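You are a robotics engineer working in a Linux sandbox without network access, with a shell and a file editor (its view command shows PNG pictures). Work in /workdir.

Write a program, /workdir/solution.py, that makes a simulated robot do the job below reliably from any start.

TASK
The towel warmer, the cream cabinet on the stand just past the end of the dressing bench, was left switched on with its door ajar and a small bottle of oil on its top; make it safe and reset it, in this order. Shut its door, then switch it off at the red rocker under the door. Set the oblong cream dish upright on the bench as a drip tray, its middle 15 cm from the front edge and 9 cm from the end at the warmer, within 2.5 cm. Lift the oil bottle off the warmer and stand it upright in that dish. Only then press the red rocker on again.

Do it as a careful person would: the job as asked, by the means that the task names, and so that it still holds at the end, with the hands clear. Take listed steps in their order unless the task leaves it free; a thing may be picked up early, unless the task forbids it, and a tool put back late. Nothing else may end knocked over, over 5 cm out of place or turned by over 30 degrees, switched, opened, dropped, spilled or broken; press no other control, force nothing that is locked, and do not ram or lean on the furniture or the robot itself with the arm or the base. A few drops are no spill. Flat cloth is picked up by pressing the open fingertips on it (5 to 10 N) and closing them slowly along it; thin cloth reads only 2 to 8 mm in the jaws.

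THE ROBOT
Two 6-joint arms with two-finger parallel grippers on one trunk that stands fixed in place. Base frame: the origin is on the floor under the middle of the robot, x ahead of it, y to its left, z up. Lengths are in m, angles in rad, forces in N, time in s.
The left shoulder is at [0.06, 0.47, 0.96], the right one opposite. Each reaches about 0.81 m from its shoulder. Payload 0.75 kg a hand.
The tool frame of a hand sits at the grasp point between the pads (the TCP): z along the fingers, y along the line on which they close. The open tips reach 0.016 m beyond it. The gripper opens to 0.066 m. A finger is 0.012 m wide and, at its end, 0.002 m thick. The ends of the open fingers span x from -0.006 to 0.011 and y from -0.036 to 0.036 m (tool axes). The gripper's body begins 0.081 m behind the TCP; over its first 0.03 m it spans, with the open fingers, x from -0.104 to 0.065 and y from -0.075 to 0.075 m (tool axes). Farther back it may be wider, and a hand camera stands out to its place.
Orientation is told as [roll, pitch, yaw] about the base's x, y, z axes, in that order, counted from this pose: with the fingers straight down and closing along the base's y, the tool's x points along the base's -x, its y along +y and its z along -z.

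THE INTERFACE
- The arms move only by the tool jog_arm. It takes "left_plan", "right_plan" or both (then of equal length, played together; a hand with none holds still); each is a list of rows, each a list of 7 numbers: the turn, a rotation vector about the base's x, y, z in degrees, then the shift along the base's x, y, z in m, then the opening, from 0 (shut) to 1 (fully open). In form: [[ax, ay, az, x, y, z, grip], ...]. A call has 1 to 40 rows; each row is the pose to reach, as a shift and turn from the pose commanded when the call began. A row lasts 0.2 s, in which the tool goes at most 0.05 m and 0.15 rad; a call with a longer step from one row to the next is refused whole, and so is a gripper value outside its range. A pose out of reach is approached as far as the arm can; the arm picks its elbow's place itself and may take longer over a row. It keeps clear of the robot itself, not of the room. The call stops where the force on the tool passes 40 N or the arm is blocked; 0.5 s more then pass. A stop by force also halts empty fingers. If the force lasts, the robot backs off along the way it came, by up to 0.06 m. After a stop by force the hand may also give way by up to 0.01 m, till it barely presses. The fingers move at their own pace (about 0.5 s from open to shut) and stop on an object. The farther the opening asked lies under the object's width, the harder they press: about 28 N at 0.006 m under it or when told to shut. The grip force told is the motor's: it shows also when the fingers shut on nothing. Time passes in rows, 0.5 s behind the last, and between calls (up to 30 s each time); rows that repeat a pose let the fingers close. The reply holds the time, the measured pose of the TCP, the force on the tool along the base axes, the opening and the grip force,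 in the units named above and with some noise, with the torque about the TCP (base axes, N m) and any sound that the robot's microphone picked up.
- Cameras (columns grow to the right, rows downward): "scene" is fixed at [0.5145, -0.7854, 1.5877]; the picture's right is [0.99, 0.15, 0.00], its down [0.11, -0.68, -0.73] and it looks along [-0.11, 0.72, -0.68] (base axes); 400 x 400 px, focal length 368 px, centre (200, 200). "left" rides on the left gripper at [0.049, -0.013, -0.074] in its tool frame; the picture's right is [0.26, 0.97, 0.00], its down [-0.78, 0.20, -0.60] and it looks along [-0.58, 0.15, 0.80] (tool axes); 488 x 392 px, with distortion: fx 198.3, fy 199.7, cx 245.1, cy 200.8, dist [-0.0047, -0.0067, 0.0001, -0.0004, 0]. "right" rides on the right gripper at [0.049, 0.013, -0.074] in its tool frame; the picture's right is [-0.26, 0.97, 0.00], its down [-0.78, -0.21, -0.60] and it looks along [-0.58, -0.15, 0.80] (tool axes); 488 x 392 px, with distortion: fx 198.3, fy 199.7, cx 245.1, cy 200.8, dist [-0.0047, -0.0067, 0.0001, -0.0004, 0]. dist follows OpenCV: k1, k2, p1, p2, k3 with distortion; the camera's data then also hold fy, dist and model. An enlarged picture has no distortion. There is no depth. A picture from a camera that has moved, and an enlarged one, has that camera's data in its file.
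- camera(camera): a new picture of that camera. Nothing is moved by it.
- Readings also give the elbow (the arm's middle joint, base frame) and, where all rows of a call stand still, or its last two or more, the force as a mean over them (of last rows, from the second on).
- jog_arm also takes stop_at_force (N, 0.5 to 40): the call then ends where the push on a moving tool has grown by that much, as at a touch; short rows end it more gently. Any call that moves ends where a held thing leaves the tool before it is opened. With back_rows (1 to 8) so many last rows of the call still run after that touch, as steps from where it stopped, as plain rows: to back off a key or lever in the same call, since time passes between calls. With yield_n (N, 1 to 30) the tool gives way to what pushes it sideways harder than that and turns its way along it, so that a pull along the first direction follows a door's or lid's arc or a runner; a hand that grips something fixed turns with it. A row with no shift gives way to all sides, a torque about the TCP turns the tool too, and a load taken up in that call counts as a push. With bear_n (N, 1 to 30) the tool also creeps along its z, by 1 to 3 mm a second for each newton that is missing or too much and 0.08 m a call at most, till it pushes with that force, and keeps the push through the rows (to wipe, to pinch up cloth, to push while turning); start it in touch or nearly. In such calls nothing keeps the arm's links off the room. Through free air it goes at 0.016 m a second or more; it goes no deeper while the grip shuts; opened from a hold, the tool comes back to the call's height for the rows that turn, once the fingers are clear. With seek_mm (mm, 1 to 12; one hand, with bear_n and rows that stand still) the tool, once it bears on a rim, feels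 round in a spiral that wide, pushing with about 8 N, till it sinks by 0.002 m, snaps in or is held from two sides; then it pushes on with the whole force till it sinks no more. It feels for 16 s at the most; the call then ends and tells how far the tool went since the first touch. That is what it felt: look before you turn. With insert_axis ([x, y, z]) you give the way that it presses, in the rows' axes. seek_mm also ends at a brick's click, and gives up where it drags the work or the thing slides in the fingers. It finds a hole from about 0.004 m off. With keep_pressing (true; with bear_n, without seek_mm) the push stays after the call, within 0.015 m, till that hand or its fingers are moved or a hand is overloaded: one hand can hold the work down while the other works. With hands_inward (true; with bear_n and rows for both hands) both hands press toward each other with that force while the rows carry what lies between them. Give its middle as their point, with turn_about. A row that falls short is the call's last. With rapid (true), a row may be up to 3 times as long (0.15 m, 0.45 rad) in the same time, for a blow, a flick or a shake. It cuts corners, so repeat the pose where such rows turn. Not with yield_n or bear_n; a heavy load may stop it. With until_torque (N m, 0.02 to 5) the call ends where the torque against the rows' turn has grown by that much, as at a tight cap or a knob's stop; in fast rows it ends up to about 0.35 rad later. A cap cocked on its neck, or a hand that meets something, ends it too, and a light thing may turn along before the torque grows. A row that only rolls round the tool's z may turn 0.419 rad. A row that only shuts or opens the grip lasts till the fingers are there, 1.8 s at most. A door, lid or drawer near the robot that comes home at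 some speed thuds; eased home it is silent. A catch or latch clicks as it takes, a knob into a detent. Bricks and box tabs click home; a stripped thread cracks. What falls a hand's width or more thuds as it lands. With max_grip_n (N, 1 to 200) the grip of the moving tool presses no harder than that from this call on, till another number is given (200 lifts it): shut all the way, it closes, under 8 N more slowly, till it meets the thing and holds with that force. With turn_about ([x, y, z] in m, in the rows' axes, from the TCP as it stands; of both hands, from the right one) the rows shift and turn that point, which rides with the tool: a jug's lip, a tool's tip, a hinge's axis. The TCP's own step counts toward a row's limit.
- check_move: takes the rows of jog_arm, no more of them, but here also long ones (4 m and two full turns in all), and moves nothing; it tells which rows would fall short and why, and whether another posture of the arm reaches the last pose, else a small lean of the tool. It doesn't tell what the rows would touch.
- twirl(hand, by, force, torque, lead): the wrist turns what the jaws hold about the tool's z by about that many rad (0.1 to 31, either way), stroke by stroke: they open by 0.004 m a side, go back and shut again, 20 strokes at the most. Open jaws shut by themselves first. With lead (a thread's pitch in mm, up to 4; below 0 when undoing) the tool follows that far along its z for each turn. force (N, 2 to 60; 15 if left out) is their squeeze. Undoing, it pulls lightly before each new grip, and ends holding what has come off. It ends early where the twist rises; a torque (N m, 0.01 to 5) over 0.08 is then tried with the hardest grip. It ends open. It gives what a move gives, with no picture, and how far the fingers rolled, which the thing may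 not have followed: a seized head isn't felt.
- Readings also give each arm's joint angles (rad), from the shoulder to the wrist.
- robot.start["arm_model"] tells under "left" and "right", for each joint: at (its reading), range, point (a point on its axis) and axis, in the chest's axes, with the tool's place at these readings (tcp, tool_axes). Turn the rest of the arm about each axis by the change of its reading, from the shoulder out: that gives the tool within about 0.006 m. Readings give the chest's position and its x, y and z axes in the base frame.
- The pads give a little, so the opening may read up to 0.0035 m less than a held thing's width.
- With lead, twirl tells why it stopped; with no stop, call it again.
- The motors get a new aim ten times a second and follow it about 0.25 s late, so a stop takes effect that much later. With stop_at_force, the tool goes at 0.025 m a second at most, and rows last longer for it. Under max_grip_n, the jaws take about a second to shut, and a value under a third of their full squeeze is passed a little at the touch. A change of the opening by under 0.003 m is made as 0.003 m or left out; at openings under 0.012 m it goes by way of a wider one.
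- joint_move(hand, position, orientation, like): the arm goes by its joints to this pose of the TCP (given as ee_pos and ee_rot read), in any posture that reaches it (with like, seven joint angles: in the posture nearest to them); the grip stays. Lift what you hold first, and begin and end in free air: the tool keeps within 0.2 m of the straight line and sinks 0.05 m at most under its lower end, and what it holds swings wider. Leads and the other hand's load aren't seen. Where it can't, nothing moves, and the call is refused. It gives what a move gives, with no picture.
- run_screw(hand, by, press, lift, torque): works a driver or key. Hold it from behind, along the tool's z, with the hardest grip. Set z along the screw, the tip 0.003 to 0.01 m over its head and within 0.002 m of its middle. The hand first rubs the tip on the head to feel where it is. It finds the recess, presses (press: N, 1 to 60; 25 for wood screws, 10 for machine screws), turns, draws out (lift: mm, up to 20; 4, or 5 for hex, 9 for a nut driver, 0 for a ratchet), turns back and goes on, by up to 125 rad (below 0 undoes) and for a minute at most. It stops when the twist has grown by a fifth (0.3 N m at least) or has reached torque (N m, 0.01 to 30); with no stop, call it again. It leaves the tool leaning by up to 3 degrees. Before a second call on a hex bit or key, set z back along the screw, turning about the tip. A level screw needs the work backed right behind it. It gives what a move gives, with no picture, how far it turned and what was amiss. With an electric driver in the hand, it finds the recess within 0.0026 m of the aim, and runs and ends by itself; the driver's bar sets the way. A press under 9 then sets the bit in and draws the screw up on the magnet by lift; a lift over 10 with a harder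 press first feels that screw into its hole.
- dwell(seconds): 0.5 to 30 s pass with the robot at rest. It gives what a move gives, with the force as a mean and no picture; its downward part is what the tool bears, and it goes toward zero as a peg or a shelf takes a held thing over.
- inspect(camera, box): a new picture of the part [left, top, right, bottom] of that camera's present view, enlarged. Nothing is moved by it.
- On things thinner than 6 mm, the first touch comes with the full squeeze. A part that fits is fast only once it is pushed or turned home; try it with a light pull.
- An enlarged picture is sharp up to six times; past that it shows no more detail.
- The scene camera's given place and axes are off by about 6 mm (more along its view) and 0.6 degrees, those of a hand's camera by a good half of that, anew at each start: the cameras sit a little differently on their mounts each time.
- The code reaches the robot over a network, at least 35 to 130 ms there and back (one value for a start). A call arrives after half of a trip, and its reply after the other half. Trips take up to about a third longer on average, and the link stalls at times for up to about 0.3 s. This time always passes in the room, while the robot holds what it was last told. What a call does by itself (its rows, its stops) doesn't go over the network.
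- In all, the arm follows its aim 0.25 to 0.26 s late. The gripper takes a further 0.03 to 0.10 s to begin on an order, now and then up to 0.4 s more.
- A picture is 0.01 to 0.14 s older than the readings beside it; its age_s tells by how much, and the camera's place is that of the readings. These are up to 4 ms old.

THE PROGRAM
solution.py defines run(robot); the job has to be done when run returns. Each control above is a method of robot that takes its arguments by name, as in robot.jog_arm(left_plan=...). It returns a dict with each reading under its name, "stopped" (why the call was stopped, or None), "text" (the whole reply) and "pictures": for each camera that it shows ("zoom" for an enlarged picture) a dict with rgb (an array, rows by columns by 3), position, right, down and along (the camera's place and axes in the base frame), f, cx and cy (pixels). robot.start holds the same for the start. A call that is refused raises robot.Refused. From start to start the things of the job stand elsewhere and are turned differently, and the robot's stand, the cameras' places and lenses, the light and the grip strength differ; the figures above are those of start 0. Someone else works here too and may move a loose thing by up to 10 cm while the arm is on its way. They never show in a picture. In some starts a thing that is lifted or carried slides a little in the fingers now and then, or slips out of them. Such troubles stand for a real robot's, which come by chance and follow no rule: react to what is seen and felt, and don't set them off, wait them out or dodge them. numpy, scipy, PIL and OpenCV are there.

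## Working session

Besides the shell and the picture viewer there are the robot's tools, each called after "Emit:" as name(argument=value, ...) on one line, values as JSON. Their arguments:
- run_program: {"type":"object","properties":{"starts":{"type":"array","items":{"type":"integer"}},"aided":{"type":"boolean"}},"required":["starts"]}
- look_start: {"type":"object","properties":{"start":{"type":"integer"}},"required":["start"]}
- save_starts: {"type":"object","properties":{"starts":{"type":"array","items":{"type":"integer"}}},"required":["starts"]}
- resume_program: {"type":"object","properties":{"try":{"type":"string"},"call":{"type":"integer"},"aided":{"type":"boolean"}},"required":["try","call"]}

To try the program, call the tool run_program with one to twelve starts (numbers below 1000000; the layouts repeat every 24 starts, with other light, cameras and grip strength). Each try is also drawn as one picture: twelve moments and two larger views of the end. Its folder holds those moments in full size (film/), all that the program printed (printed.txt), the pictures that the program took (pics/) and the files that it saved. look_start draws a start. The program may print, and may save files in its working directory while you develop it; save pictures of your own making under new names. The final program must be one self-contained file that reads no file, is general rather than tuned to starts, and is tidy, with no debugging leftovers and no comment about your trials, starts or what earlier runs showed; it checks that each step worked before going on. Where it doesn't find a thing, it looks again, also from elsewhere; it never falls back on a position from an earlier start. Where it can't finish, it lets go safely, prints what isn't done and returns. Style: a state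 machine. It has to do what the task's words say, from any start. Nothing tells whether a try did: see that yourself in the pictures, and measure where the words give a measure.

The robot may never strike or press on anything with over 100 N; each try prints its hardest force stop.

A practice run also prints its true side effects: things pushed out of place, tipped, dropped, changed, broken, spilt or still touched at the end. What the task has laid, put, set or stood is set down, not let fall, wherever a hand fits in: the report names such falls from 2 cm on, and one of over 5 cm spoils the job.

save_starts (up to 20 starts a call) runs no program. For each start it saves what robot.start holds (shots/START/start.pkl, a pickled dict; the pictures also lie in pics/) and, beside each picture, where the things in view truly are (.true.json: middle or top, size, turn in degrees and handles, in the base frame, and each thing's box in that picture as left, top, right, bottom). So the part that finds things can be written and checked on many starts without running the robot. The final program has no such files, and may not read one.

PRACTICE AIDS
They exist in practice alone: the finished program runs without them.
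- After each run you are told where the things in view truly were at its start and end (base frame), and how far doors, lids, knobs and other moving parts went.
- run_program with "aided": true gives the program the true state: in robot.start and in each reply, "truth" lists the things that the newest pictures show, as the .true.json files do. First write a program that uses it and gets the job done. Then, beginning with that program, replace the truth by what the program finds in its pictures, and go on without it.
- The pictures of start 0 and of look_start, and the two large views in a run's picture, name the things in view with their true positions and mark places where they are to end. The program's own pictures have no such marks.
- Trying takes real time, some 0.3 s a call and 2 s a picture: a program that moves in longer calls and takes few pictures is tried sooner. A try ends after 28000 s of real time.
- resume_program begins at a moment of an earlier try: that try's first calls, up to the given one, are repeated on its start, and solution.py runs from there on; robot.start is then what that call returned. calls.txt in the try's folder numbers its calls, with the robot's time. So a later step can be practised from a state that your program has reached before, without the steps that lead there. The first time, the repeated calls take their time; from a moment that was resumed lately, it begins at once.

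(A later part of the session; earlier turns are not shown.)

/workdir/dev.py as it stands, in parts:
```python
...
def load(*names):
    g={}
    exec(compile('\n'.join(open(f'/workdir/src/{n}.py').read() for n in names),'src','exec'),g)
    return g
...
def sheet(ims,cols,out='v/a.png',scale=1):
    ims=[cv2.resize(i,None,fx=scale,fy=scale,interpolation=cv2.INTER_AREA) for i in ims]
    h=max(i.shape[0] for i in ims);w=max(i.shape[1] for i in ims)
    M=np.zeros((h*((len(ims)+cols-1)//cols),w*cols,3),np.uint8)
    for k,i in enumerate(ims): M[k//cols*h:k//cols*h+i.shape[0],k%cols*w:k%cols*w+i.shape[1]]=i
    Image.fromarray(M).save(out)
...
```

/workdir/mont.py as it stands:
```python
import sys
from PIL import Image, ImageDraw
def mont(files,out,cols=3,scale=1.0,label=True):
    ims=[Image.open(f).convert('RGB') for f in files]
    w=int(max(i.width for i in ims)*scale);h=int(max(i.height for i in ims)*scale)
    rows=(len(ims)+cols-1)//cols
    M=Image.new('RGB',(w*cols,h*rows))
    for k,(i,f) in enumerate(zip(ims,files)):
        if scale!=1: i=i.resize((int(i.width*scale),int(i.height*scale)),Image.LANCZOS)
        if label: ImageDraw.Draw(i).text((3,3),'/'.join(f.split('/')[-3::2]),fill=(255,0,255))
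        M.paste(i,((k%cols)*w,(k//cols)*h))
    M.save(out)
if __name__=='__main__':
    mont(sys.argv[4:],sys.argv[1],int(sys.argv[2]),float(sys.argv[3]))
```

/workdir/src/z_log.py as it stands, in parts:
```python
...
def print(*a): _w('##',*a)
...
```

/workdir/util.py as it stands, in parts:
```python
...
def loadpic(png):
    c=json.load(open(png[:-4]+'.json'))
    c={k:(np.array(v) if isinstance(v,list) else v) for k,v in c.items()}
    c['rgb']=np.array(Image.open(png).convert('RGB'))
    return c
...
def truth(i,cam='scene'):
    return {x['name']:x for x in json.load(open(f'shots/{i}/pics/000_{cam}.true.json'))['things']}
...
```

```bash
cd /workdir; cat runs/010_start19/log.txt | grep -v 'truth \[\]' | cut -c1-220; ls runs/010_start19/pics/*.png | tr '\n' ' '; python mont.py v/a.png 4 0.9 $(ls runs/010_start19/pics/*left.png runs/010_start19/pics/*right.png | sort | tail -n +3)
```

```text
   truth [('oap dish', [0.501, -0.315, 0.862], 0), ('r bottle', [0.58, 0.24, 1.18], 0)]
[1] t=2.1 r travel p=[ 0.1675 -0.6831  1.1637] err=[-1.4  0.9  3.6] rot=1.0 w=0.066 F=[3.1, -2.7, -2.1] 
   truth [('oap dish', [0.501, -0.315, 0.862], 0), ('r bottle', [0.58, 0.24, 1.18], 0)]
   truth [('oap dish', [0.501, -0.315, 0.862], 0), ('r bottle', [0.58, 0.24, 1.18], 0)]
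   truth [('r switch', [0.528, 0.18, 0.834], 7.0), ('oap dish', [0.501, -0.315, 0.862], 0), ('r bottle', [0.58, 0.24, 1.18], 0)]
   truth [('oap dish', [0.501, -0.315, 0.862], 0), ('r bottle', [0.58, 0.24, 1.18], 0)]
   truth [('oap dish', [0.501, -0.315, 0.862], 0), ('r bottle', [0.58, 0.24, 1.18], 0)]
   truth [('oap dish', [0.501, -0.315, 0.862], 0), ('r bottle', [0.58, 0.24, 1.18], 0)]
[7] t=6.9 l travel p=[0.34   0.3204 1.0689] err=[-0.6  0.9 -0.3] rot=0.7 w=0.066 F=[10.6, -6.2, 5.2] 
   truth [('oap dish', [0.501, -0.315, 0.862], 0), ('r bottle', [0.58, 0.24, 1.18], 0)]
[8] t=8.5 l grip p=[0.3398 0.3201 1.0681]  w=0.0 F=[10.5, -3.9, 5.9] 
   truth [('oap dish', [0.501, -0.315, 0.862], 0), ('r bottle', [0.58, 0.24, 1.18], 0)]
[9] look left off=[ 0.6 -0.1 -0.1 -4.8 -0.3 -3.9]
   truth [('oap dish', [0.501, -0.315, 0.862], 0), ('r bottle', [0.58, 0.24, 1.18], 0)]
[10] t=10.7 l glide p=[0.3872 0.2997 1.0684] err=[ 1.2  1.3 -0.8] rot=0.8 w=0.0 F=[-9.2, 7.0, -3.6] 
   truth [('oap dish', [0.501, -0.315, 0.862], 0), ('r bottle', [0.58, 0.24, 1.18], 0)]
[11] t=12.1 l glide p=[0.4151 0.2873 1.0689] err=[ 0.4  0.4 -0.2] rot=0.5 w=0.0 F=[-11.0, 3.7, -3.6] 
   truth [('oap dish', [0.501, -0.315, 0.862], 0), ('r bottle', [0.58, 0.24, 1.18], 0)]
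[12] t=13.5 l glide p=[0.4451 0.2797 1.0699] err=[0.6 1.  0.7] rot=0.4 w=0.0 F=[-11.2, 5.8, -3.9] 
   truth [('oap dish', [0.501, -0.315, 0.862], 0), ('r bottle', [0.58, 0.24, 1.18], 0)]
[13] t=14.8 l glide p=[0.4755 0.2735 1.07  ] err=[ 0.6 -0.4  0.9] rot=0.8 w=0.0 F=[-11.4, 5.9, -4.1] 
   truth [('oap dish', [0.501, -0.315, 0.862], 0), ('r bottle', [0.58, 0.24, 1.18], 0)]
[14] t=15.6 l _play p=[0.479  0.2743 1.0694] err=[-3.2  0.5 -6.4] w=0.0 F=[-12.0, 6.7, -5.0]  heard: click
[14] t=15.6 l feel p=[0.479  0.2743 1.0694] err=[-60.    2.    0.3] rot=2.7 w=0.0 F=[-12.0, 6.7, -5.0]  heard: click
   truth [('oap dish', [0.501, -0.315, 0.862], 0), ('r bottle', [0.58, 0.24, 1.18], 0)]
[15] t=16.9 l glide p=[0.4201 0.2738 1.0675] err=[ 0.5  0.2 -1.6] rot=0.4 w=0.0 F=[13.1, -6.9, 0.8] 
   truth [('oap dish', [0.501, -0.315, 0.862], 0), ('r bottle', [0.58, 0.24, 1.18], 0)]
   truth [('oap dish', [0.501, -0.315, 0.862], 0), ('r bottle', [0.58, 0.24, 1.18], 0)]
   truth [('oap dish', [0.501, -0.315, 0.862], 0), ('r bottle', [0.58, 0.24, 1.18], 0)]
   truth [('oap dish', [0.501, -0.315, 0.862], 0), ('r bottle', [0.58, 0.24, 1.18], 0)]
   truth [('oap dish', [0.501, -0.315, 0.862], 0), ('r bottle', [0.58, 0.24, 1.18], 0)]
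## door 0.005488509140599157
   truth [('oap dish', [0.501, -0.315, 0.862], 0), ('r bottle', [0.58, 0.24, 1.18], 0)]
[21] t=19.2 l travel p=[0.4387 0.2339 0.9434] err=[-0.2  0.3  0.2] rot=0.7 w=0.0 F=[1.7, -0.7, 8.7] 
   truth [('oap dish', [0.501, -0.315, 0.862], 0), ('r bottle', [0.58, 0.24, 1.18], 0)]
[22] t=20.4 l grip p=[0.4379 0.2334 0.9423]  w=0.0 F=[2.2, -1.4, 7.9] 
   truth [('oap dish', [0.501, -0.315, 0.862], 0), ('r bottle', [0.58, 0.24, 1.18], 0)]
[23] t=21.6 l glide p=[0.4583 0.2235 0.8815] err=[0.9 1.4 0.6] rot=0.8 w=0.0 F=[-8.8, 6.2, 6.8] 
   truth [('r switch', [0.528, 0.18, 0.834], 7.0), ('oap dish', [0.501, -0.315, 0.862], 0), ('r bottle', [0.58, 0.24, 1.18], 0)]
[24] look left off=[ 0.5 -0.1 -0.1 -4.8 -0.3 -4. ]
   truth [('r switch', [0.528, 0.18, 0.834], 7.0), ('oap dish', [0.501, -0.315, 0.862], 0), ('r bottle', [0.58, 0.24, 1.18], 0)]
[25] t=22.7 l glide p=[0.4266 0.1845 0.8809] err=[ 1.3  2.4 -0. ] rot=0.5 w=0.0 F=[10.3, -6.9, -11.0] 
   truth [('r switch', [0.528, 0.18, 0.834], 7.0), ('oap dish', [0.501, -0.315, 0.862], 0), ('r bottle', [0.58, 0.24, 1.18], 0)]
[26] look left off=[ 0.5 -0.1 -0.1 -4.8 -0.3 -4. ]
## rocker [ 0.0011 -0.0155  0.0003] [np.True_, np.True_]
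   truth [('r switch', [0.528, 0.18, 0.834], 7.0), ('oap dish', [0.501, -0.315, 0.862], 0), ('r bottle', [0.58, 0.24, 1.18], 0)]
[27] t=24.4 l glide p=[0.4832 0.1643 0.8428] err=[-0.2 -1.6 -0.3] rot=0.3 w=0.0 F=[-11.3, 5.8, 5.9] 
   truth [('r switch', [0.528, 0.18, 0.834], 7.0), ('oap dish', [0.501, -0.315, 0.862], 0), ('r bottle', [0.58, 0.24, 1.18], 0)]
[28] t=25.1 l glide p=[0.4834 0.1674 0.8403] err=[ 0.   1.5 -2.7] rot=0.5 w=0.0 F=[9.1, -8.0, -13.1] 
   truth [('r switch', [0.528, 0.18, 0.834], 7.0), ('oap dish', [0.501, -0.315, 0.862], 0), ('r bottle', [0.58, 0.24, 1.18], 0)]
[29] t=25.9 l glide p=[0.4818 0.1641 0.8436] err=[-1.6 -1.8  0.5] rot=0.6 w=0.0 F=[10.9, -8.1, -11.0] 
   truth [('r switch', [0.528, 0.18, 0.834], 7.0), ('oap dish', [0.501, -0.315, 0.862], 0), ('r bottle', [0.58, 0.24, 1.18], 0)]
[30] t=26.7 l glide p=[0.4818 0.1637 0.8455] err=[-1.6 -2.2  2.4] rot=1.0 w=0.0 F=[2.9, -3.5, 6.6] 
   truth [('r switch', [0.528, 0.18, 0.834], 7.0), ('oap dish', [0.501, -0.315, 0.862], 0), ('r bottle', [0.58, 0.24, 1.18], 0)]
[31] t=28.0 l glide p=[0.4995 0.1661 0.842 ] err=[ 0.2  0.4 -1.1] rot=0.2 w=0.0 F=[-10.3, 7.4, 5.5] 
   truth [('r switch', [0.528, 0.18, 0.834], 7.0), ('oap dish', [0.501, -0.315, 0.862], 0), ('r bottle', [0.58, 0.24, 1.18], 0)]
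[32] look left off=[ 0.5 -0.1 -0.1 -4.8 -0.3 -4. ]
   truth [('r switch', [0.528, 0.18, 0.834], 7.0), ('oap dish', [0.501, -0.315, 0.862], 0), ('r bottle', [0.58, 0.24, 1.18], 0)]
[33] t=28.9 l _play p=[0.5008 0.1663 0.8419] err=[-5.3  1.5 -6.2] w=0.0 F=[-9.7, 6.3, 6.7] 
   truth [('r switch', [0.528, 0.18, 0.834], 7.0), ('oap dish', [0.501, -0.315, 0.862], 0), ('r bottle', [0.58, 0.24, 1.18], 0)]
[34] t=29.6 l _play p=[0.5031 0.1664 0.8416] err=[-5.1  1.7 -6.8] w=0.0 F=[-11.1, 6.0, 6.1] 
   truth [('r switch', [0.528, 0.18, 0.834], 7.0), ('oap dish', [0.501, -0.315, 0.862], 0), ('r bottle', [0.58, 0.24, 1.18], 0)]
[35] t=30.4 l _play p=[0.5052 0.1663 0.8418] err=[-4.9  1.6 -6.7] w=0.0 F=[-10.5, 6.7, 4.8] 
   truth [('r switch', [0.528, 0.18, 0.834], 7.0), ('oap dish', [0.501, -0.315, 0.862], 0), ('r bottle', [0.58, 0.24, 1.18], 0)]
[36] t=31.1 l _play p=[0.5061 0.1659 0.8413] err=[-6.   1.3 -7.3] w=0.0 F=[-12.9, 6.8, 5.1] 
   truth [('r switch', [0.528, 0.18, 0.834], 7.0), ('oap dish', [0.501, -0.315, 0.862], 0), ('r bottle', [0.58, 0.24, 1.18], 0)]
[37] t=31.9 l _play p=[0.5066 0.1647 0.8404] err=[-7.5  0.1 -8.2] w=0.0 F=[-17.1, 9.1, 6.0] 
   truth [('r switch', [0.528, 0.18, 0.834], 7.0), ('oap dish', [0.501, -0.315, 0.862], 0), ('r bottle', [0.58, 0.24, 1.18], 0)]
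[38] t=32.7 l _play p=[0.5074 0.1649 0.8398] err=[-8.7  0.4 -8.9] w=0.0 F=[-19.2, 9.3, 6.0] 
   truth [('r switch', [0.528, 0.18, 0.834], 7.0), ('oap dish', [0.501, -0.315, 0.862], 0), ('r bottle', [0.58, 0.24, 1.18], 0)]
[39] t=33.4 l _play p=[0.5077 0.164  0.8385] err=[-10.4  -0.5 -10.4] w=0.0 F=[-20.2, 11.5, 8.0] 
   truth [('r switch', [0.528, 0.18, 0.834], 7.0), ('oap dish', [0.501, -0.315, 0.862], 0), ('r bottle', [0.58, 0.24, 1.18], 0)]
[40] t=34.2 l _play p=[0.5075 0.1639 0.8366] err=[-12.6  -0.5 -12.4] w=0.0 F=[-24.8, 11.2, 7.5] 
   truth [('r switch', [0.528, 0.18, 0.834], 7.0), ('oap dish', [0.501, -0.315, 0.862], 0), ('r bottle', [0.58, 0.24, 1.18], 0)]
[41] t=34.9 l _play p=[0.5082 0.1625 0.8361] err=[-13.8  -1.9 -13. ] w=0.0 F=[-29.3, 12.6, 8.2] 
[41] t=34.9 l feel p=[0.5082 0.1625 0.8361] err=[-24.9  -2.7  -7. ] rot=2.1 w=0.0 F=[-29.3, 12.6, 8.2] 
   truth [('r switch', [0.528, 0.18, 0.834], 7.0), ('oap dish', [0.501, -0.315, 0.862], 0), ('r bottle', [0.58, 0.24, 1.18], 0)]
[42] look left off=[ 0.5 -0.1 -0.1 -4.8 -0.3 -4. ]
   truth [('r switch', [0.528, 0.18, 0.834], 7.0), ('oap dish', [0.501, -0.315, 0.862], 0), ('r bottle', [0.58, 0.24, 1.18], 0)]
[43] t=36.4 l glide p=[0.474  0.1657 0.8426] err=[ 0.5 -0.4 -0.5] rot=0.8 w=0.0 F=[12.3, -7.4, -10.7] 
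   truth [('r switch', [0.528, 0.18, 0.834], 7.0), ('oap dish', [0.501, -0.315, 0.862], 0), ('r bottle', [0.58, 0.24, 1.18], 0)]
[44] t=37.5 l glide p=[0.4588 0.2209 0.8822] err=[ 1.4 -1.1  1.3] rot=0.6 w=0.0 F=[9.0, -6.5, -10.7] 
   truth [('r switch', [0.528, 0.18, 0.834], 7.0), ('oap dish', [0.501, -0.315, 0.862], 0), ('r bottle', [0.58, 0.24, 1.18], 0)]
[45] look left off=[ 0.5 -0.1 -0.1 -4.8 -0.4 -4. ]
## lamp True
   truth [('r switch', [0.528, 0.18, 0.834], 7.0), ('oap dish', [0.501, -0.315, 0.862], 0), ('r bottle', [0.58, 0.24, 1.18], 0)]
[46] t=39.4 l travel p=[0.3608 0.2892 1.101 ] err=[-0.3  2.   1. ] rot=0.7 w=0.0 F=[10.6, -7.4, 2.5] 
   truth [('r switch', [0.528, 0.18, 0.834], 7.0), ('oap dish', [0.501, -0.315, 0.862], 0), ('r bottle', [0.58, 0.24, 1.18], 0)]
   truth [('r switch', [0.528, 0.18, 0.834], 7.0), ('oap dish', [0.501, -0.315, 0.862], 0), ('r bottle', [0.58, 0.24, 1.18], 0)]
   truth [('r switch', [0.528, 0.18, 0.834], 7.0), ('oap dish', [0.501, -0.315, 0.862], 0), ('r bottle', [0.58, 0.24, 1.18], 0)]
   truth [('r switch', [0.528, 0.18, 0.834], 7.0), ('oap dish', [0.501, -0.315, 0.862], 0), ('r bottle', [0.58, 0.24, 1.18], 0)]
   truth [('r switch', [0.528, 0.18, 0.834], 7.0), ('oap dish', [0.501, -0.315, 0.862], 0), ('r bottle', [0.58, 0.24, 1.18], 0)]
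   truth [('r switch', [0.528, 0.18, 0.834], 7.0), ('oap dish', [0.501, -0.315, 0.862], 0), ('r bottle', [0.58, 0.24, 1.18], 0)]
[52] t=42.7 r travel p=[ 0.3506 -0.4695  1.099 ] err=[ 0.5  0.6 -1.1] rot=0.7 w=0.066 F=[9.9, -2.3, 7.6] 
   truth [('r switch', [0.528, 0.18, 0.834], 7.0), ('oap dish', [0.501, -0.315, 0.862], 0), ('r bottle', [0.58, 0.24, 1.18], 0)]
[53] t=44.0 r travel p=[ 0.4386 -0.3343  0.9732] err=[-1.5  0.5 -0.8] rot=0.3 w=0.066 F=[1.2, 0.0, 6.6] 
   truth [('r switch', [0.528, 0.18, 0.834], 7.0), ('oap dish', [0.501, -0.315, 0.862], 0), ('r bottle', [0.58, 0.24, 1.18], 0)]
[54] look right off=[ 0.5  0.2  0.2 -0.   0.7 -2.3]
## dish [ 0.4974 -0.3088  0.8483] 0.006258644602268244 0.9411764705882353
   truth [('r switch', [0.528, 0.18, 0.834], 7.0), ('oap dish', [0.501, -0.315, 0.862], 0), ('r bottle', [0.58, 0.24, 1.18], 0)]
[55] t=46.1 r grip p=[ 0.4386 -0.3325  0.9721]  w=0.036 F=[2.8, -0.1, 7.2] 
   truth [('r switch', [0.528, 0.18, 0.834], 7.0), ('oap dish', [0.536, -0.302, 0.862], 0), ('r bottle', [0.58, 0.24, 1.18], 0)]
[56] t=47.6 r glide p=[ 0.476  -0.3639  0.9169] err=[-2.5 -1.9 -2. ] rot=0.6 w=0.036 F=[-14.2, -1.9, -2.6] 
   truth [('r switch', [0.528, 0.18, 0.834], 7.0), ('oap dish', [0.592, -0.282, 0.862], 0), ('r bottle', [0.58, 0.24, 1.18], 0)]
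[57] t=48.4 r glide p=[ 0.4786 -0.3619  0.9178] err=[ 0.1  0.1 -1.1] rot=0.5 w=0.036 F=[-13.2, -3.1, -1.4] 
   truth [('r switch', [0.528, 0.18, 0.834], 7.0), ('oap dish', [0.592, -0.282, 0.862], 0), ('r bottle', [0.58, 0.24, 1.18], 0)]
[58] look right off=[ 0.5  0.2  0.2 -0.   0.7 -2.3]
Traceback (most recent call last):
  File "solution.py", line 1036, in run
    try: _run(_R(robot))
         ~~~~^^^^^^^^^^^
  File "solution.py", line 994, in run
    state = states[state]()
  File "solution.py", line 896, in set_dish
    print("dish", dish.pos.round(4), dish.yaw, dish.support, np.degrees(tilt))
                  ^^^^^^^^
AttributeError: 'NoneType' object has no attribute 'pos'

runs/010_start19/pics/000_left.png runs/010_start19/pics/000_right.png runs/010_start19/pics/000_scene.png runs/010_start19/pics/002_scene.png runs/010_start19/pics/003_zoom.png runs/010_start19/pics/004_zoom.png runs/010_start19/pics/005_zoom.png runs/010_start19/pics/006_zoom.png runs/010_start19/pics/010_left.png runs/010_start19/pics/018_scene.png runs/010_start19/pics/019_zoom.png runs/010_start19/pics/020_zoom.png runs/010_start19/pics/021_zoom.png runs/010_start19/pics/022_zoom.png runs/010_start19/pics/026_left.png runs/010_start19/pics/029_left.png runs/010_start19/pics/036_left.png runs/010_start19/pics/047_left.png runs/010_start19/pics/050_left.png runs/010_start19/pics/053_scene.png runs/010_start19/pics/054_zoom.png runs/010_start19/pics/055_zoom.png runs/010_start19/pics/056_zoom.png runs/010_start19/pics/057_zoom.png runs/010_start19/pics/060_right.png runs/010_start19/pics/065_right.png 
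```

View /workdir/v/a.png

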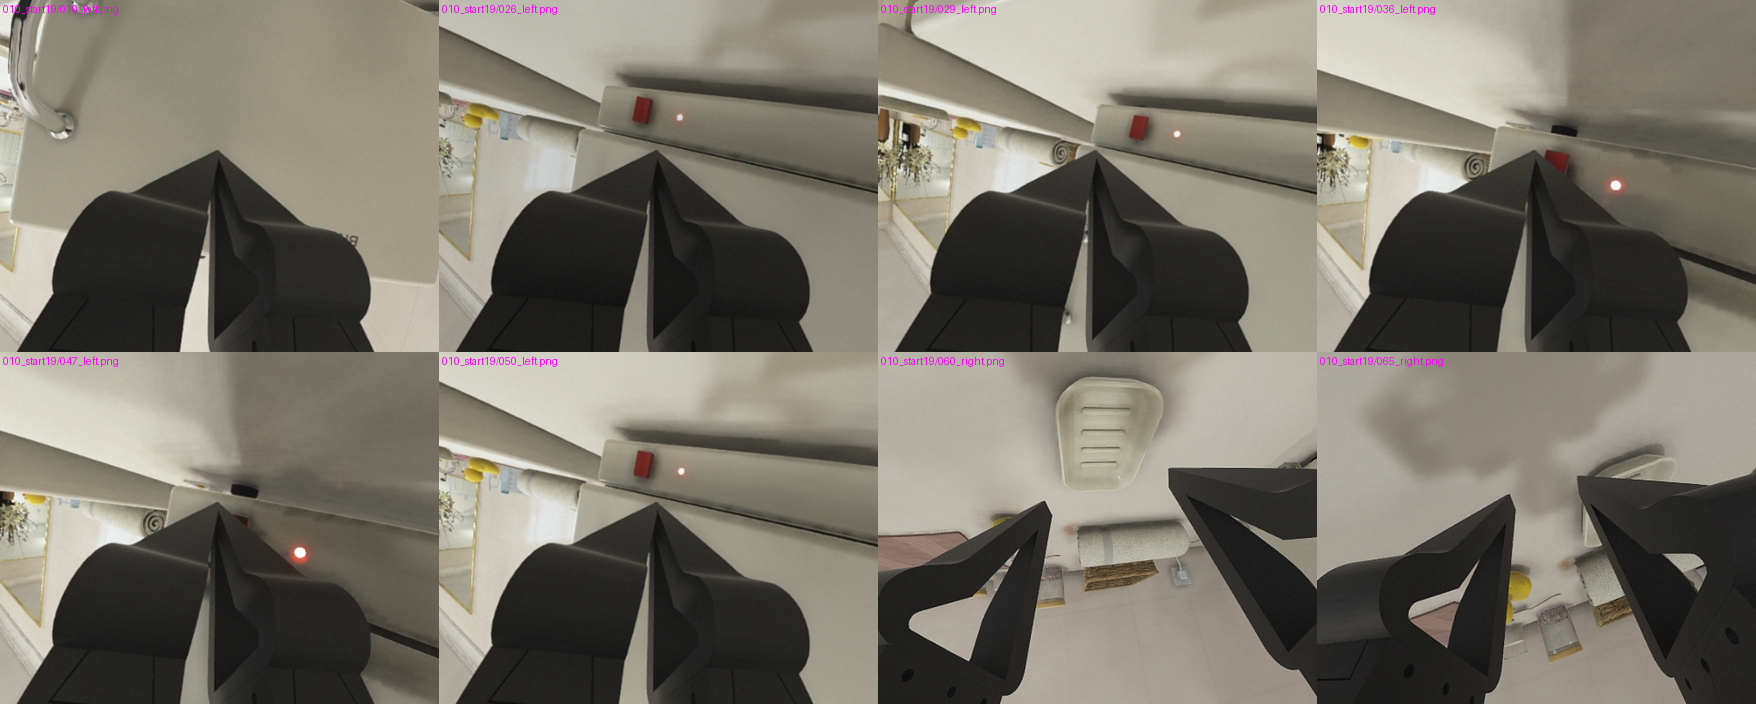

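```bash
cd /workdir; python - <<'E'
from dev import *
for i in range(40):
    t=truth(i)
    if 'towel warmer switch' in t: print(t['towel warmer switch'],t['towel warmer door']['pivot']);break
fs=sorted(glob.glob('runs/007_start19/pics/*_zoom.png'));print(fs)
ims=[loadpic(f)['rgb'] for f in fs[-4:]]
for n,(x,y) in (('026',(226,122)),('029',(290,140)),('036',(262,180)),('047',(262,180))):
    ims.append(cv2.resize(loadpic(f'runs/010_start19/pics/{n}_left.png')['rgb'][y-39:y+39,x-44:x+53],None,fx=5,fy=5,interpolation=cv2.INTER_CUBIC))
sheet(ims,4,scale=.9)
E
```

```text
['runs/007_start19/pics/002_zoom.png', 'runs/007_start19/pics/008_zoom.png', 'runs/007_start19/pics/015_zoom.png', 'runs/007_start19/pics/020_zoom.png', 'runs/007_start19/pics/023_zoom.png']
```

View /workdir/v/a.png

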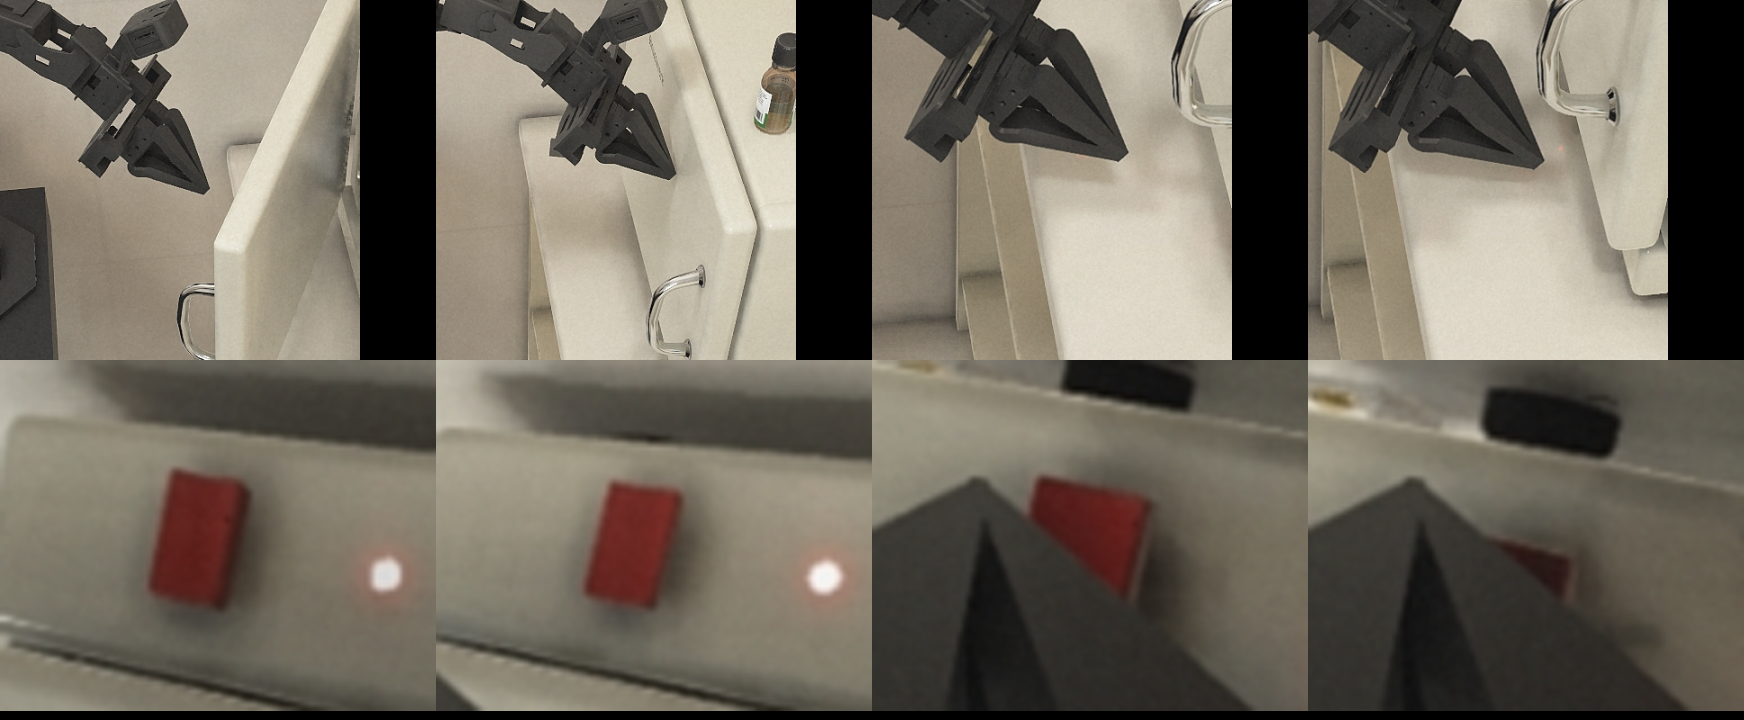

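```bash
cd /workdir; python - <<'E'
from dev import *
for d in ('runs/007_start19/log.pkl','runs/008_start19/log.pkl'):
    log=pickle.load(open(d,'rb'))
    for e in log:
        r=e[-1]
        if 'truth' in r:
            x=[t for t in r['truth'] if 'switch' in t['name']]
            if x: print(x);break
E
ls runs/010_start19/film; cat runs/010_start19/calls.txt | sed -n '30,45p' | cut -c1-150; ls runs/007_start19/pics
```

```text
[{'name': 'towel warmer switch', 'centre': [0.528, 0.18, 0.834], 'handles': [[0.527, 0.185, 0.834]], 'moves': 'turns', 'axis': [0.0, 0.0, -1.0], 'pivot': [0.529, 0.18, 0.834], 'now': 7.0, 'shut_open': [-7.0, 7.0]}]
[{'name': 'towel warmer switch', 'centre': [0.528, 0.18, 0.834], 'handles': [[0.527, 0.185, 0.834]], 'moves': 'turns', 'axis': [0.0, 0.0, -1.0], 'pivot': [0.529, 0.18, 0.834], 'now': 7.0, 'shut_open': [-7.0, 7.0]}]
00_0s.png
01_2s.png
02_8s.png
03_15s.png
04_17s.png
05_23s.png
06_28s.png
07_33s.png
08_39s.png
09_39s.png
10_46s.png
11_48s.png
30 26.7 s jog_arm
31 28.0 s jog_arm
32 28.1 s camera
33 28.9 s jog_arm
34 29.6 s jog_arm
35 30.4 s jog_arm
36 31.1 s jog_arm
37 31.9 s jog_arm
38 32.7 s jog_arm
39 33.4 s jog_arm
40 34.2 s jog_arm
41 34.9 s jog_arm
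42 35.0 s camera
43 36.4 s jog_arm
44 37.5 s jog_arm
45 37.6 s camera
000_left.json
000_left.png
000_right.json
000_right.png
000_scene.json
000_scene.png
002_zoom.json
002_zoom.png
004_left.json
004_left.png
007_left.json
007_left.png
008_zoom.json
008_zoom.png
014_left.json
014_left.png
015_zoom.json
015_zoom.png
019_left.json
019_left.png
020_zoom.json
020_zoom.png
022_left.json
022_left.png
023_zoom.json
023_zoom.png
025_left.json
025_left.png
027_left.json
027_left.png
029_left.json
029_left.png
031_left.json
031_left.png
034_left.json
034_left.png
036_left.json
036_left.png
038_left.json
038_left.png
040_left.json
040_left.png
042_left.json
042_left.png
044_left.json
044_left.png
046_left.json
046_left.png
049_left.json
049_left.png
051_left.json
051_left.png
053_left.json
053_left.png
```

View /workdir/runs/010_start19/film.png

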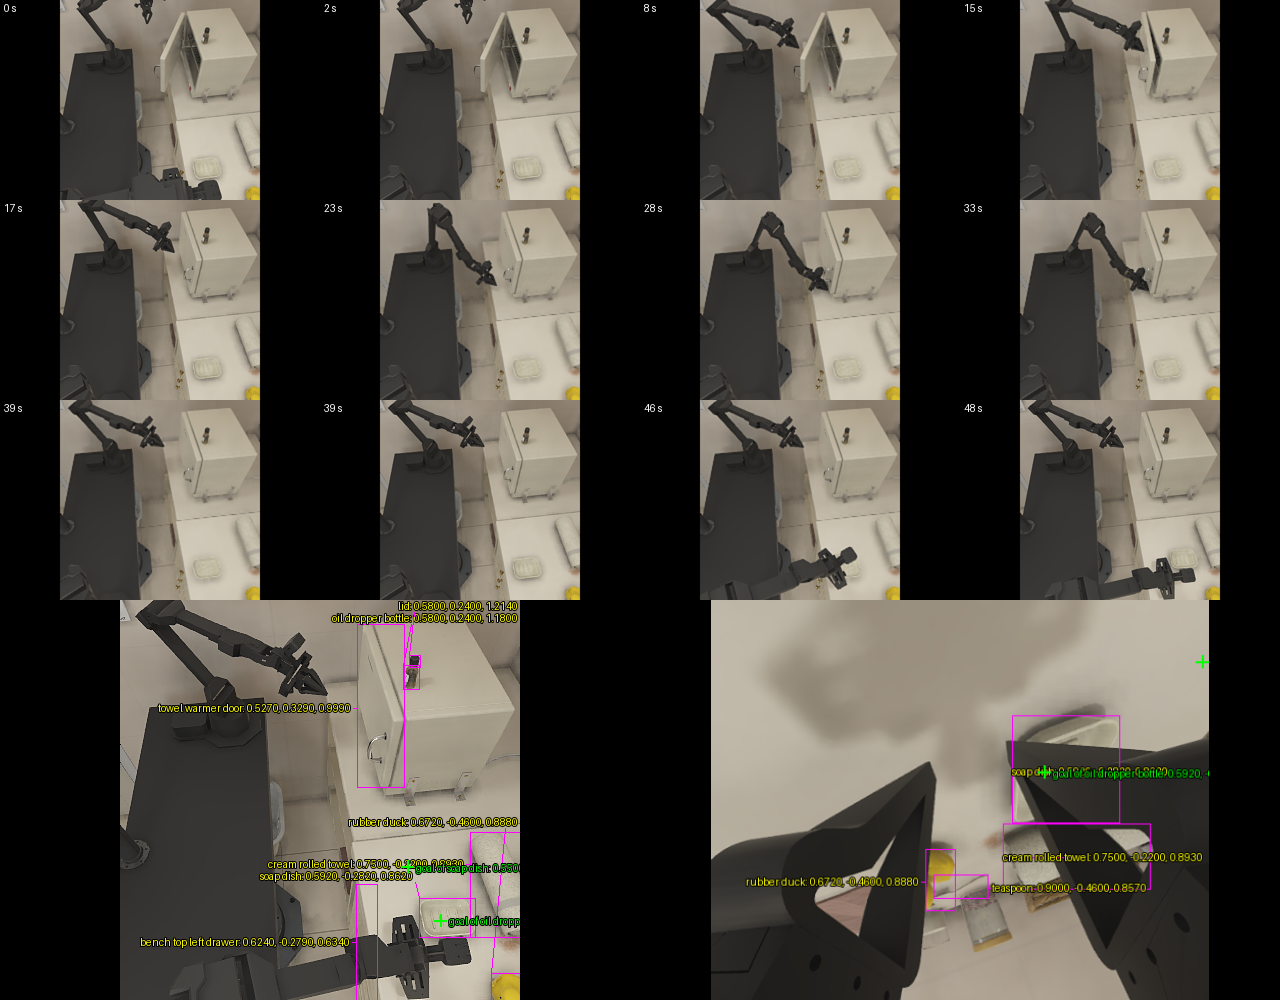

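```bash
cd /workdir && ls && wc -l src/*.py && cat mkd.sh mk.sh && cat src/a_head.py src/b_vision.py
```

```text
an1.py
an2.py
an3.py
an4.pkl
an4.py
an5.py
an6.py
an7.py
an8.py
ba.pkl
ba.py
ba2.py
ba3.py
ba4.py
dev.py
mk.sh
mkd.sh
mont.py
pics
runs
shots
solution.py
src
start0
t_b.py
t_cal.py
t_find.py
t_room.py
util.py
v
views.pkl
   51 src/a_head.py
  211 src/b_vision.py
  169 src/c_loose.py
   85 src/c_things.py
  264 src/d_arm.py
  214 src/e_job.py
  211 src/old_vision.py
   57 src/x_arm.py
   40 src/x_run.py
   44 src/z_log.py
 1346 total
cd /workdir; ./mk.sh a_head b_vision c_things c_loose d_arm e_job z_log
#!/bin/bash
cd /workdir/src; cat $(for n in "$@"; do echo $n.py; done) > ../solution.py
"""Make a towel warmer safe and reset it.

A state machine shuts the door, switches the warmer off, sets the dish at its place on the
bench, stands the oil bottle in the dish and switches the warmer on again. The fixed camera
finds the furniture and checks every step; the hand cameras guide the last centimetres.
"""
import copy
import itertools

import cv2
import numpy as np
from scipy.spatial.transform import Rotation

EX, EY, UP = np.eye(3)


class Trouble(Exception):
    """A step cannot be done."""


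def unit(v):
    v = np.asarray(v, float)
    return v / np.linalg.norm(v, axis=-1, keepdims=True)


def cross(a, b):
    return a[..., [1, 2, 0]] * b[..., [2, 0, 1]] - a[..., [2, 0, 1]] * b[..., [1, 2, 0]]


def turn(rotvec):
    return Rotation.from_rotvec(rotvec).as_matrix()


def rotvec(matrix):
    return Rotation.from_matrix(matrix).as_rotvec()


def spin(angle):
    c, s = np.cos(angle), np.sin(angle)
    return np.array([[c, -s, 0.0], [s, c, 0.0], [0.0, 0.0, 1.0]])


def place(pose, local):
    """Base-frame points of points given in the level frame pose = (x, y, yaw)."""
    return np.asarray(local, float) @ spin(pose[2]).T + [pose[0], pose[1], 0.0]


def unplace(pose, points):
    return (np.asarray(points, float) - [pose[0], pose[1], 0.0]) @ spin(pose[2])


# ------------------------------------------------------------------ pictures and edge fitting

# How a picture's tones (brightness, greenness, yellowness) change from inside an outline to outside.
ANY, DARK, CREAM = np.zeros(3), np.array([1.0, 0.0, 0.0]), np.array([0.0, -0.6, -0.8])


class View:
    """A picture with its camera's geometry."""

    def __init__(self, picture):
        self.rgb = np.asarray(picture["rgb"])
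        self.pos = np.array(picture["position"], float)
        u, _, vt = np.linalg.svd(np.array([picture[k] for k in ("right", "down", "along")], float).T)
        self.axes = u @ vt
        self.focal = np.array([picture["f"], picture.get("fy", picture["f"])], float)
        self.centre = np.array([picture["cx"], picture["cy"]], float) - 0.5
        self.radial = np.array(picture.get("dist", (0.0, 0.0)), float)[:2]
        r, g, b = cv2.split(cv2.GaussianBlur(np.log(self.rgb.astype(np.float32) + 25.0), (0, 0), 0.8))
        tints = cv2.GaussianBlur(cv2.merge([g - r, (r + g) / 2 - b]), (0, 0), 1.0)
        self.tones = np.dstack([(r + 2 * g + b) / 4, 1.5 * tints])
        self.masked = np.zeros(self.rgb.shape[:2], np.uint8)

    def posed(self, pos, axes):
        other = copy.copy(self)
        other.pos, other.axes = np.asarray(pos, float), axes
        return other

    def nudged(self, change):
        """The view with its camera shifted by change[:3] and turned by change[3:], in its own axes."""
        return self.posed(self.pos + self.axes @ change[:3], self.axes @ turn(change[3:]))

    def _bend(self, xy):
        r2 = np.minimum((xy ** 2).sum(-1, keepdims=True), 4.0)
        return 1 + r2 * (self.radial[0] + r2 * self.radial[1])

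    def project(self, points):
        local = (np.asarray(points, float) - self.pos) @ self.axes
        xy = local[..., :2] / np.maximum(local[..., 2:], 1e-3)
        return xy * self._bend(xy) * self.focal + self.centre

    def rays(self, pixels):
        bent = (np.asarray(pixels, float) - self.centre) / self.focal
        xy = bent / self._bend(bent / self._bend(bent))
        return unit(np.concatenate([xy, np.ones_like(xy[..., :1])], -1) @ self.axes.T)

    def on_plane(self, pixels, point, normal):
        rays = self.rays(pixels)
        return self.pos + rays * (np.dot(point - self.pos, normal) / (rays @ normal))[..., None]

    def scale(self, point):
        """Pixels per metre at a point."""
        return self.focal[0] / max(np.dot(point - self.pos, self.axes[:, 2]), 0.02)

    def sample(self, pixels, image):
        flat = np.ascontiguousarray(pixels.reshape(len(pixels), -1, 2), np.float32)
        out = cv2.remap(image, flat, None, cv2.INTER_LINEAR, borderMode=cv2.BORDER_REPLICATE)
        return out.reshape(pixels.shape[:-1] + image.shape[2:])

    def shows(self, pixels):
        height, width = self.rgb.shape[:2]
        inside = ((pixels >= 3) & (pixels <= [width - 4, height - 4])).all(-1)
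        return inside & (self.sample(pixels, self.masked) == 0)

    def normals(self, points, tangents):
        """Pixels of edge points, and the picture's unit normals to the right of their tangents."""
        pixels = self.project(points)
        along = self.project(points + 1e-3 * tangents) - pixels + 1e-9
        return pixels, unit(np.stack([-along[..., 1], along[..., 0]], -1))


class Wire:
    """Points on a thing's edges as one view sees them, in named parts."""

    def __init__(self, view):
        self.view = view
        self.points, self.tangents, self.tones = np.empty((3, 0, 3))
        self.usable, self.parts = np.empty(0, bool), np.empty(0, str)

    def add(self, part, points, tangents, outward, tone=ANY, usable=True):
        """Adds points, their tangents turned so that in the picture the outside lies to their right."""
        count = len(points)
        tangents = tangents * np.sign((cross(points - self.view.pos, tangents) * outward).sum(1, keepdims=True))
        self.points = np.concatenate([self.points, points])
        self.tangents = np.concatenate([self.tangents, tangents])
        self.tones = np.concatenate([self.tones, np.broadcast_to(tone, (count, 3))])
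        self.usable = np.concatenate([self.usable, np.broadcast_to(usable, count)])
        self.parts = np.concatenate([self.parts, np.full(count, part)])
        return self


def contrast(change, tones):
    """How strongly changes of tone agree with the expected ones."""
    return np.where(tones.any(-1), np.maximum((change * tones).sum(-1), 0.0), np.linalg.norm(change, axis=-1))


def find_edges(view, pixels, normals, tones, reach):
    """Offset along each normal to the best edge within reach, and that edge's contrast."""
    steps = np.arange(-np.ceil(reach) - 1, np.ceil(reach) + 1.1, 0.5)
    sides = np.stack([normals[:, 1], -normals[:, 0]], -1)
    grid = (pixels[:, None, None] + steps[None, :, None, None] * normals[:, None, None]
            + np.array([-2.0, 0.0, 2.0])[None, None, :, None] * sides[:, None, None])
    profile = view.sample(grid, view.tones).mean(2)
    strength, steps = contrast(profile[:, 2:] - profile[:, :-2], tones[:, None]), steps[1:-1]
    inner = strength[:, 1:-1]
    peak = (inner >= strength[:, :-2]) & (inner > strength[:, 2:])
    merit = peak * np.sqrt(inner) * np.exp(-0.5 * (steps[1:-1] / reach) ** 2)
    best, rows = merit.argmax(1) + 1, np.arange(len(pixels))
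    before, top, after = (strength[rows, best + k] for k in (-1, 0, 1))
    offset = steps[best] + 0.25 * np.clip((before - after) / (before - 2 * top + after - 1e-9), -1, 1)
    return offset, top * (merit.max(1) > 0)


class Fit:
    """Moves a wire model onto a picture's edges.

    model(values) gives a Wire; spread is how far the values may lie from prior, reaches are the
    shrinking search distances in pixels, and faint is the least contrast that counts as an edge.
    """

    def __init__(self, model, start, spread, reaches, faint, prior=None):
        values, spread = np.array(start, float), np.array(spread, float)
        prior = values.copy() if prior is None else np.array(prior, float)
        for reach in reaches:
            wire = model(values)
            pixels, normals = wire.view.normals(wire.points, wire.tangents)
            offset, strength = find_edges(wire.view, pixels, normals, wire.tones, reach)
            self.seen = wire.usable & wire.view.shows(pixels)
            trust = self.seen * np.clip(strength / faint - 0.5, 0.0, 1.0)
            moved = [model(values + nudge) for nudge in np.diag(spread * 1e-3)]
            slopes = 1e3 * np.array([((w.view.project(w.points) - pixels) * normals).sum(1) for w in moved]).T
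            step, miss = np.zeros(len(values)), offset
            for width in np.maximum(np.array([1.0, 0.5, 0.3, 0.2, 0.2]) * reach, 0.6):
                weighted = slopes.T * (0.25 * trust / (1 + (miss / width) ** 2) ** 2)
                step = np.linalg.solve(weighted @ slopes + np.eye(len(values)),
                                       weighted @ offset + (prior - values) / spread)
                miss = offset - slopes @ step
            values = values + step * spread
        self.values, self.wire = values, wire
        self.hits = (trust > 0.5) & (np.abs(miss) < 1.5)

    def support(self, *parts):
        """The share of the parts' points in view that found an edge; little in view counts against it."""
        chosen = np.isin(self.wire.parts, parts) if parts else np.ones(len(self.hits), bool)
        return self.hits[chosen].sum() / max(self.seen[chosen].sum(), 0.5 * self.wire.usable[chosen].sum(), 1)


def search(model, middle, span, step, angles, full, keep=4):
    """The poses (x, y, angle) on a grid at which model(pose) lies best on edges, none close to another.

    An edge counts fully from the contrast full on.
    """
    wire = model((*middle, angles[0]))
    view = wire.view
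    gap = np.clip(0.7 * step * view.scale(wire.points.mean(0)), 1.5, 8.0)
    tones = cv2.GaussianBlur(view.tones, (0, 0), 0.5 * gap)
    block = step * (np.mgrid[:8, :8].reshape(2, -1).T - 3.5)
    shifts = np.pad(block, ((0, 0), (0, 1)))[:, None]
    counts = 1 + (2 * np.broadcast_to(span, 2) / (8 * step)).astype(int)
    poses, scores = [], []
    for cell, angle in itertools.product(np.ndindex(*counts), angles):
        centre = middle + 8 * step * (cell - (counts - 1) / 2)
        wire = model((*centre, angle))
        if not wire.usable.any():
            continue
        pixels, normals = view.normals(wire.points[wire.usable] + shifts, wire.tangents[wire.usable])
        across, along = (view.sample(pixels + gap * way, tones) - view.sample(pixels - gap * way, tones)
                         for way in (normals, normals[..., ::-1] * [1, -1]))
        expected = wire.tones[wire.usable]
        edge = contrast(across, expected) - contrast(along, expected) - contrast(-along, expected) * expected.any(-1)
        shown = view.shows(pixels)
        scores.append((np.clip(edge / full, -0.5, 1.0) * shown).sum(1) / (shown.sum(1) + 0.3 * shown.shape[1]))
        poses.append(np.pad(centre + block, ((0, 0), (0, 1)), constant_values=angle))
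    poses, scores, best = np.concatenate(poses), np.concatenate(scores), []
    for _ in range(keep):
        best.append(poses[scores.argmax()])
        scores[np.linalg.norm(poses[:, :2] - best[-1][:2], axis=1) < 2.5 * step] = -np.inf
    return best


class Box:
    """A box with rounded edges between two corners, in the level frame pose."""

    def __init__(self, low, high, radius, pose=(0.0, 0.0, 0.0)):
        self.low, self.high, self.radius, self.pose = np.array(low), np.array(high), radius, pose

    def hides(self, eye, points):
        eye = unplace(self.pose, eye)
        way = unplace(self.pose, points) - eye + 1e-12
        ends = np.array([(self.low - eye) / way, (self.high - eye) / way])
        enter, leave = ends.min(0).max(1), ends.max(0).min(1)
        return (enter < leave) & (enter < 1) & (leave > 0)

    def draw(self, wire, part, edges, count, blockers=(), tone=ANY):
        """Adds edges, each named by its two faces as in '-x+z'; with a tone only outlines are usable."""
        eye = unplace(self.pose, wire.view.pos)
        for faces in edges.split():
            first, second = ((1 if faces[k] == "+" else -1) * np.eye(3)["xyz".index(faces[k + 1])] for k in (0, 2))
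            outward, tangent = first + second, cross(first, second)
            share = (outward + 1) / 2 + np.outer(np.linspace(-0.45, 0.45, count), np.abs(tangent))
            corner = self.low + share * (self.high - self.low)
            facing = [np.dot(eye - corner[0], normal) > 0 for normal in (first, second)]
            grazing = unit(cross(tangent, eye - corner[0]))
            bulge = unit(outward) if all(facing) else grazing * np.sign(grazing @ outward)
            points = place(self.pose, corner + self.radius * (bulge - outward))
            usable = np.full(count, any(facing) and not (all(facing) and tone.any()))
            for other in blockers:
                usable &= ~other.hides(wire.view.pos, points)
            wire.add(part, points, spin(self.pose[2]) @ tangent, spin(self.pose[2]) @ outward, tone, usable)
        return wire
```

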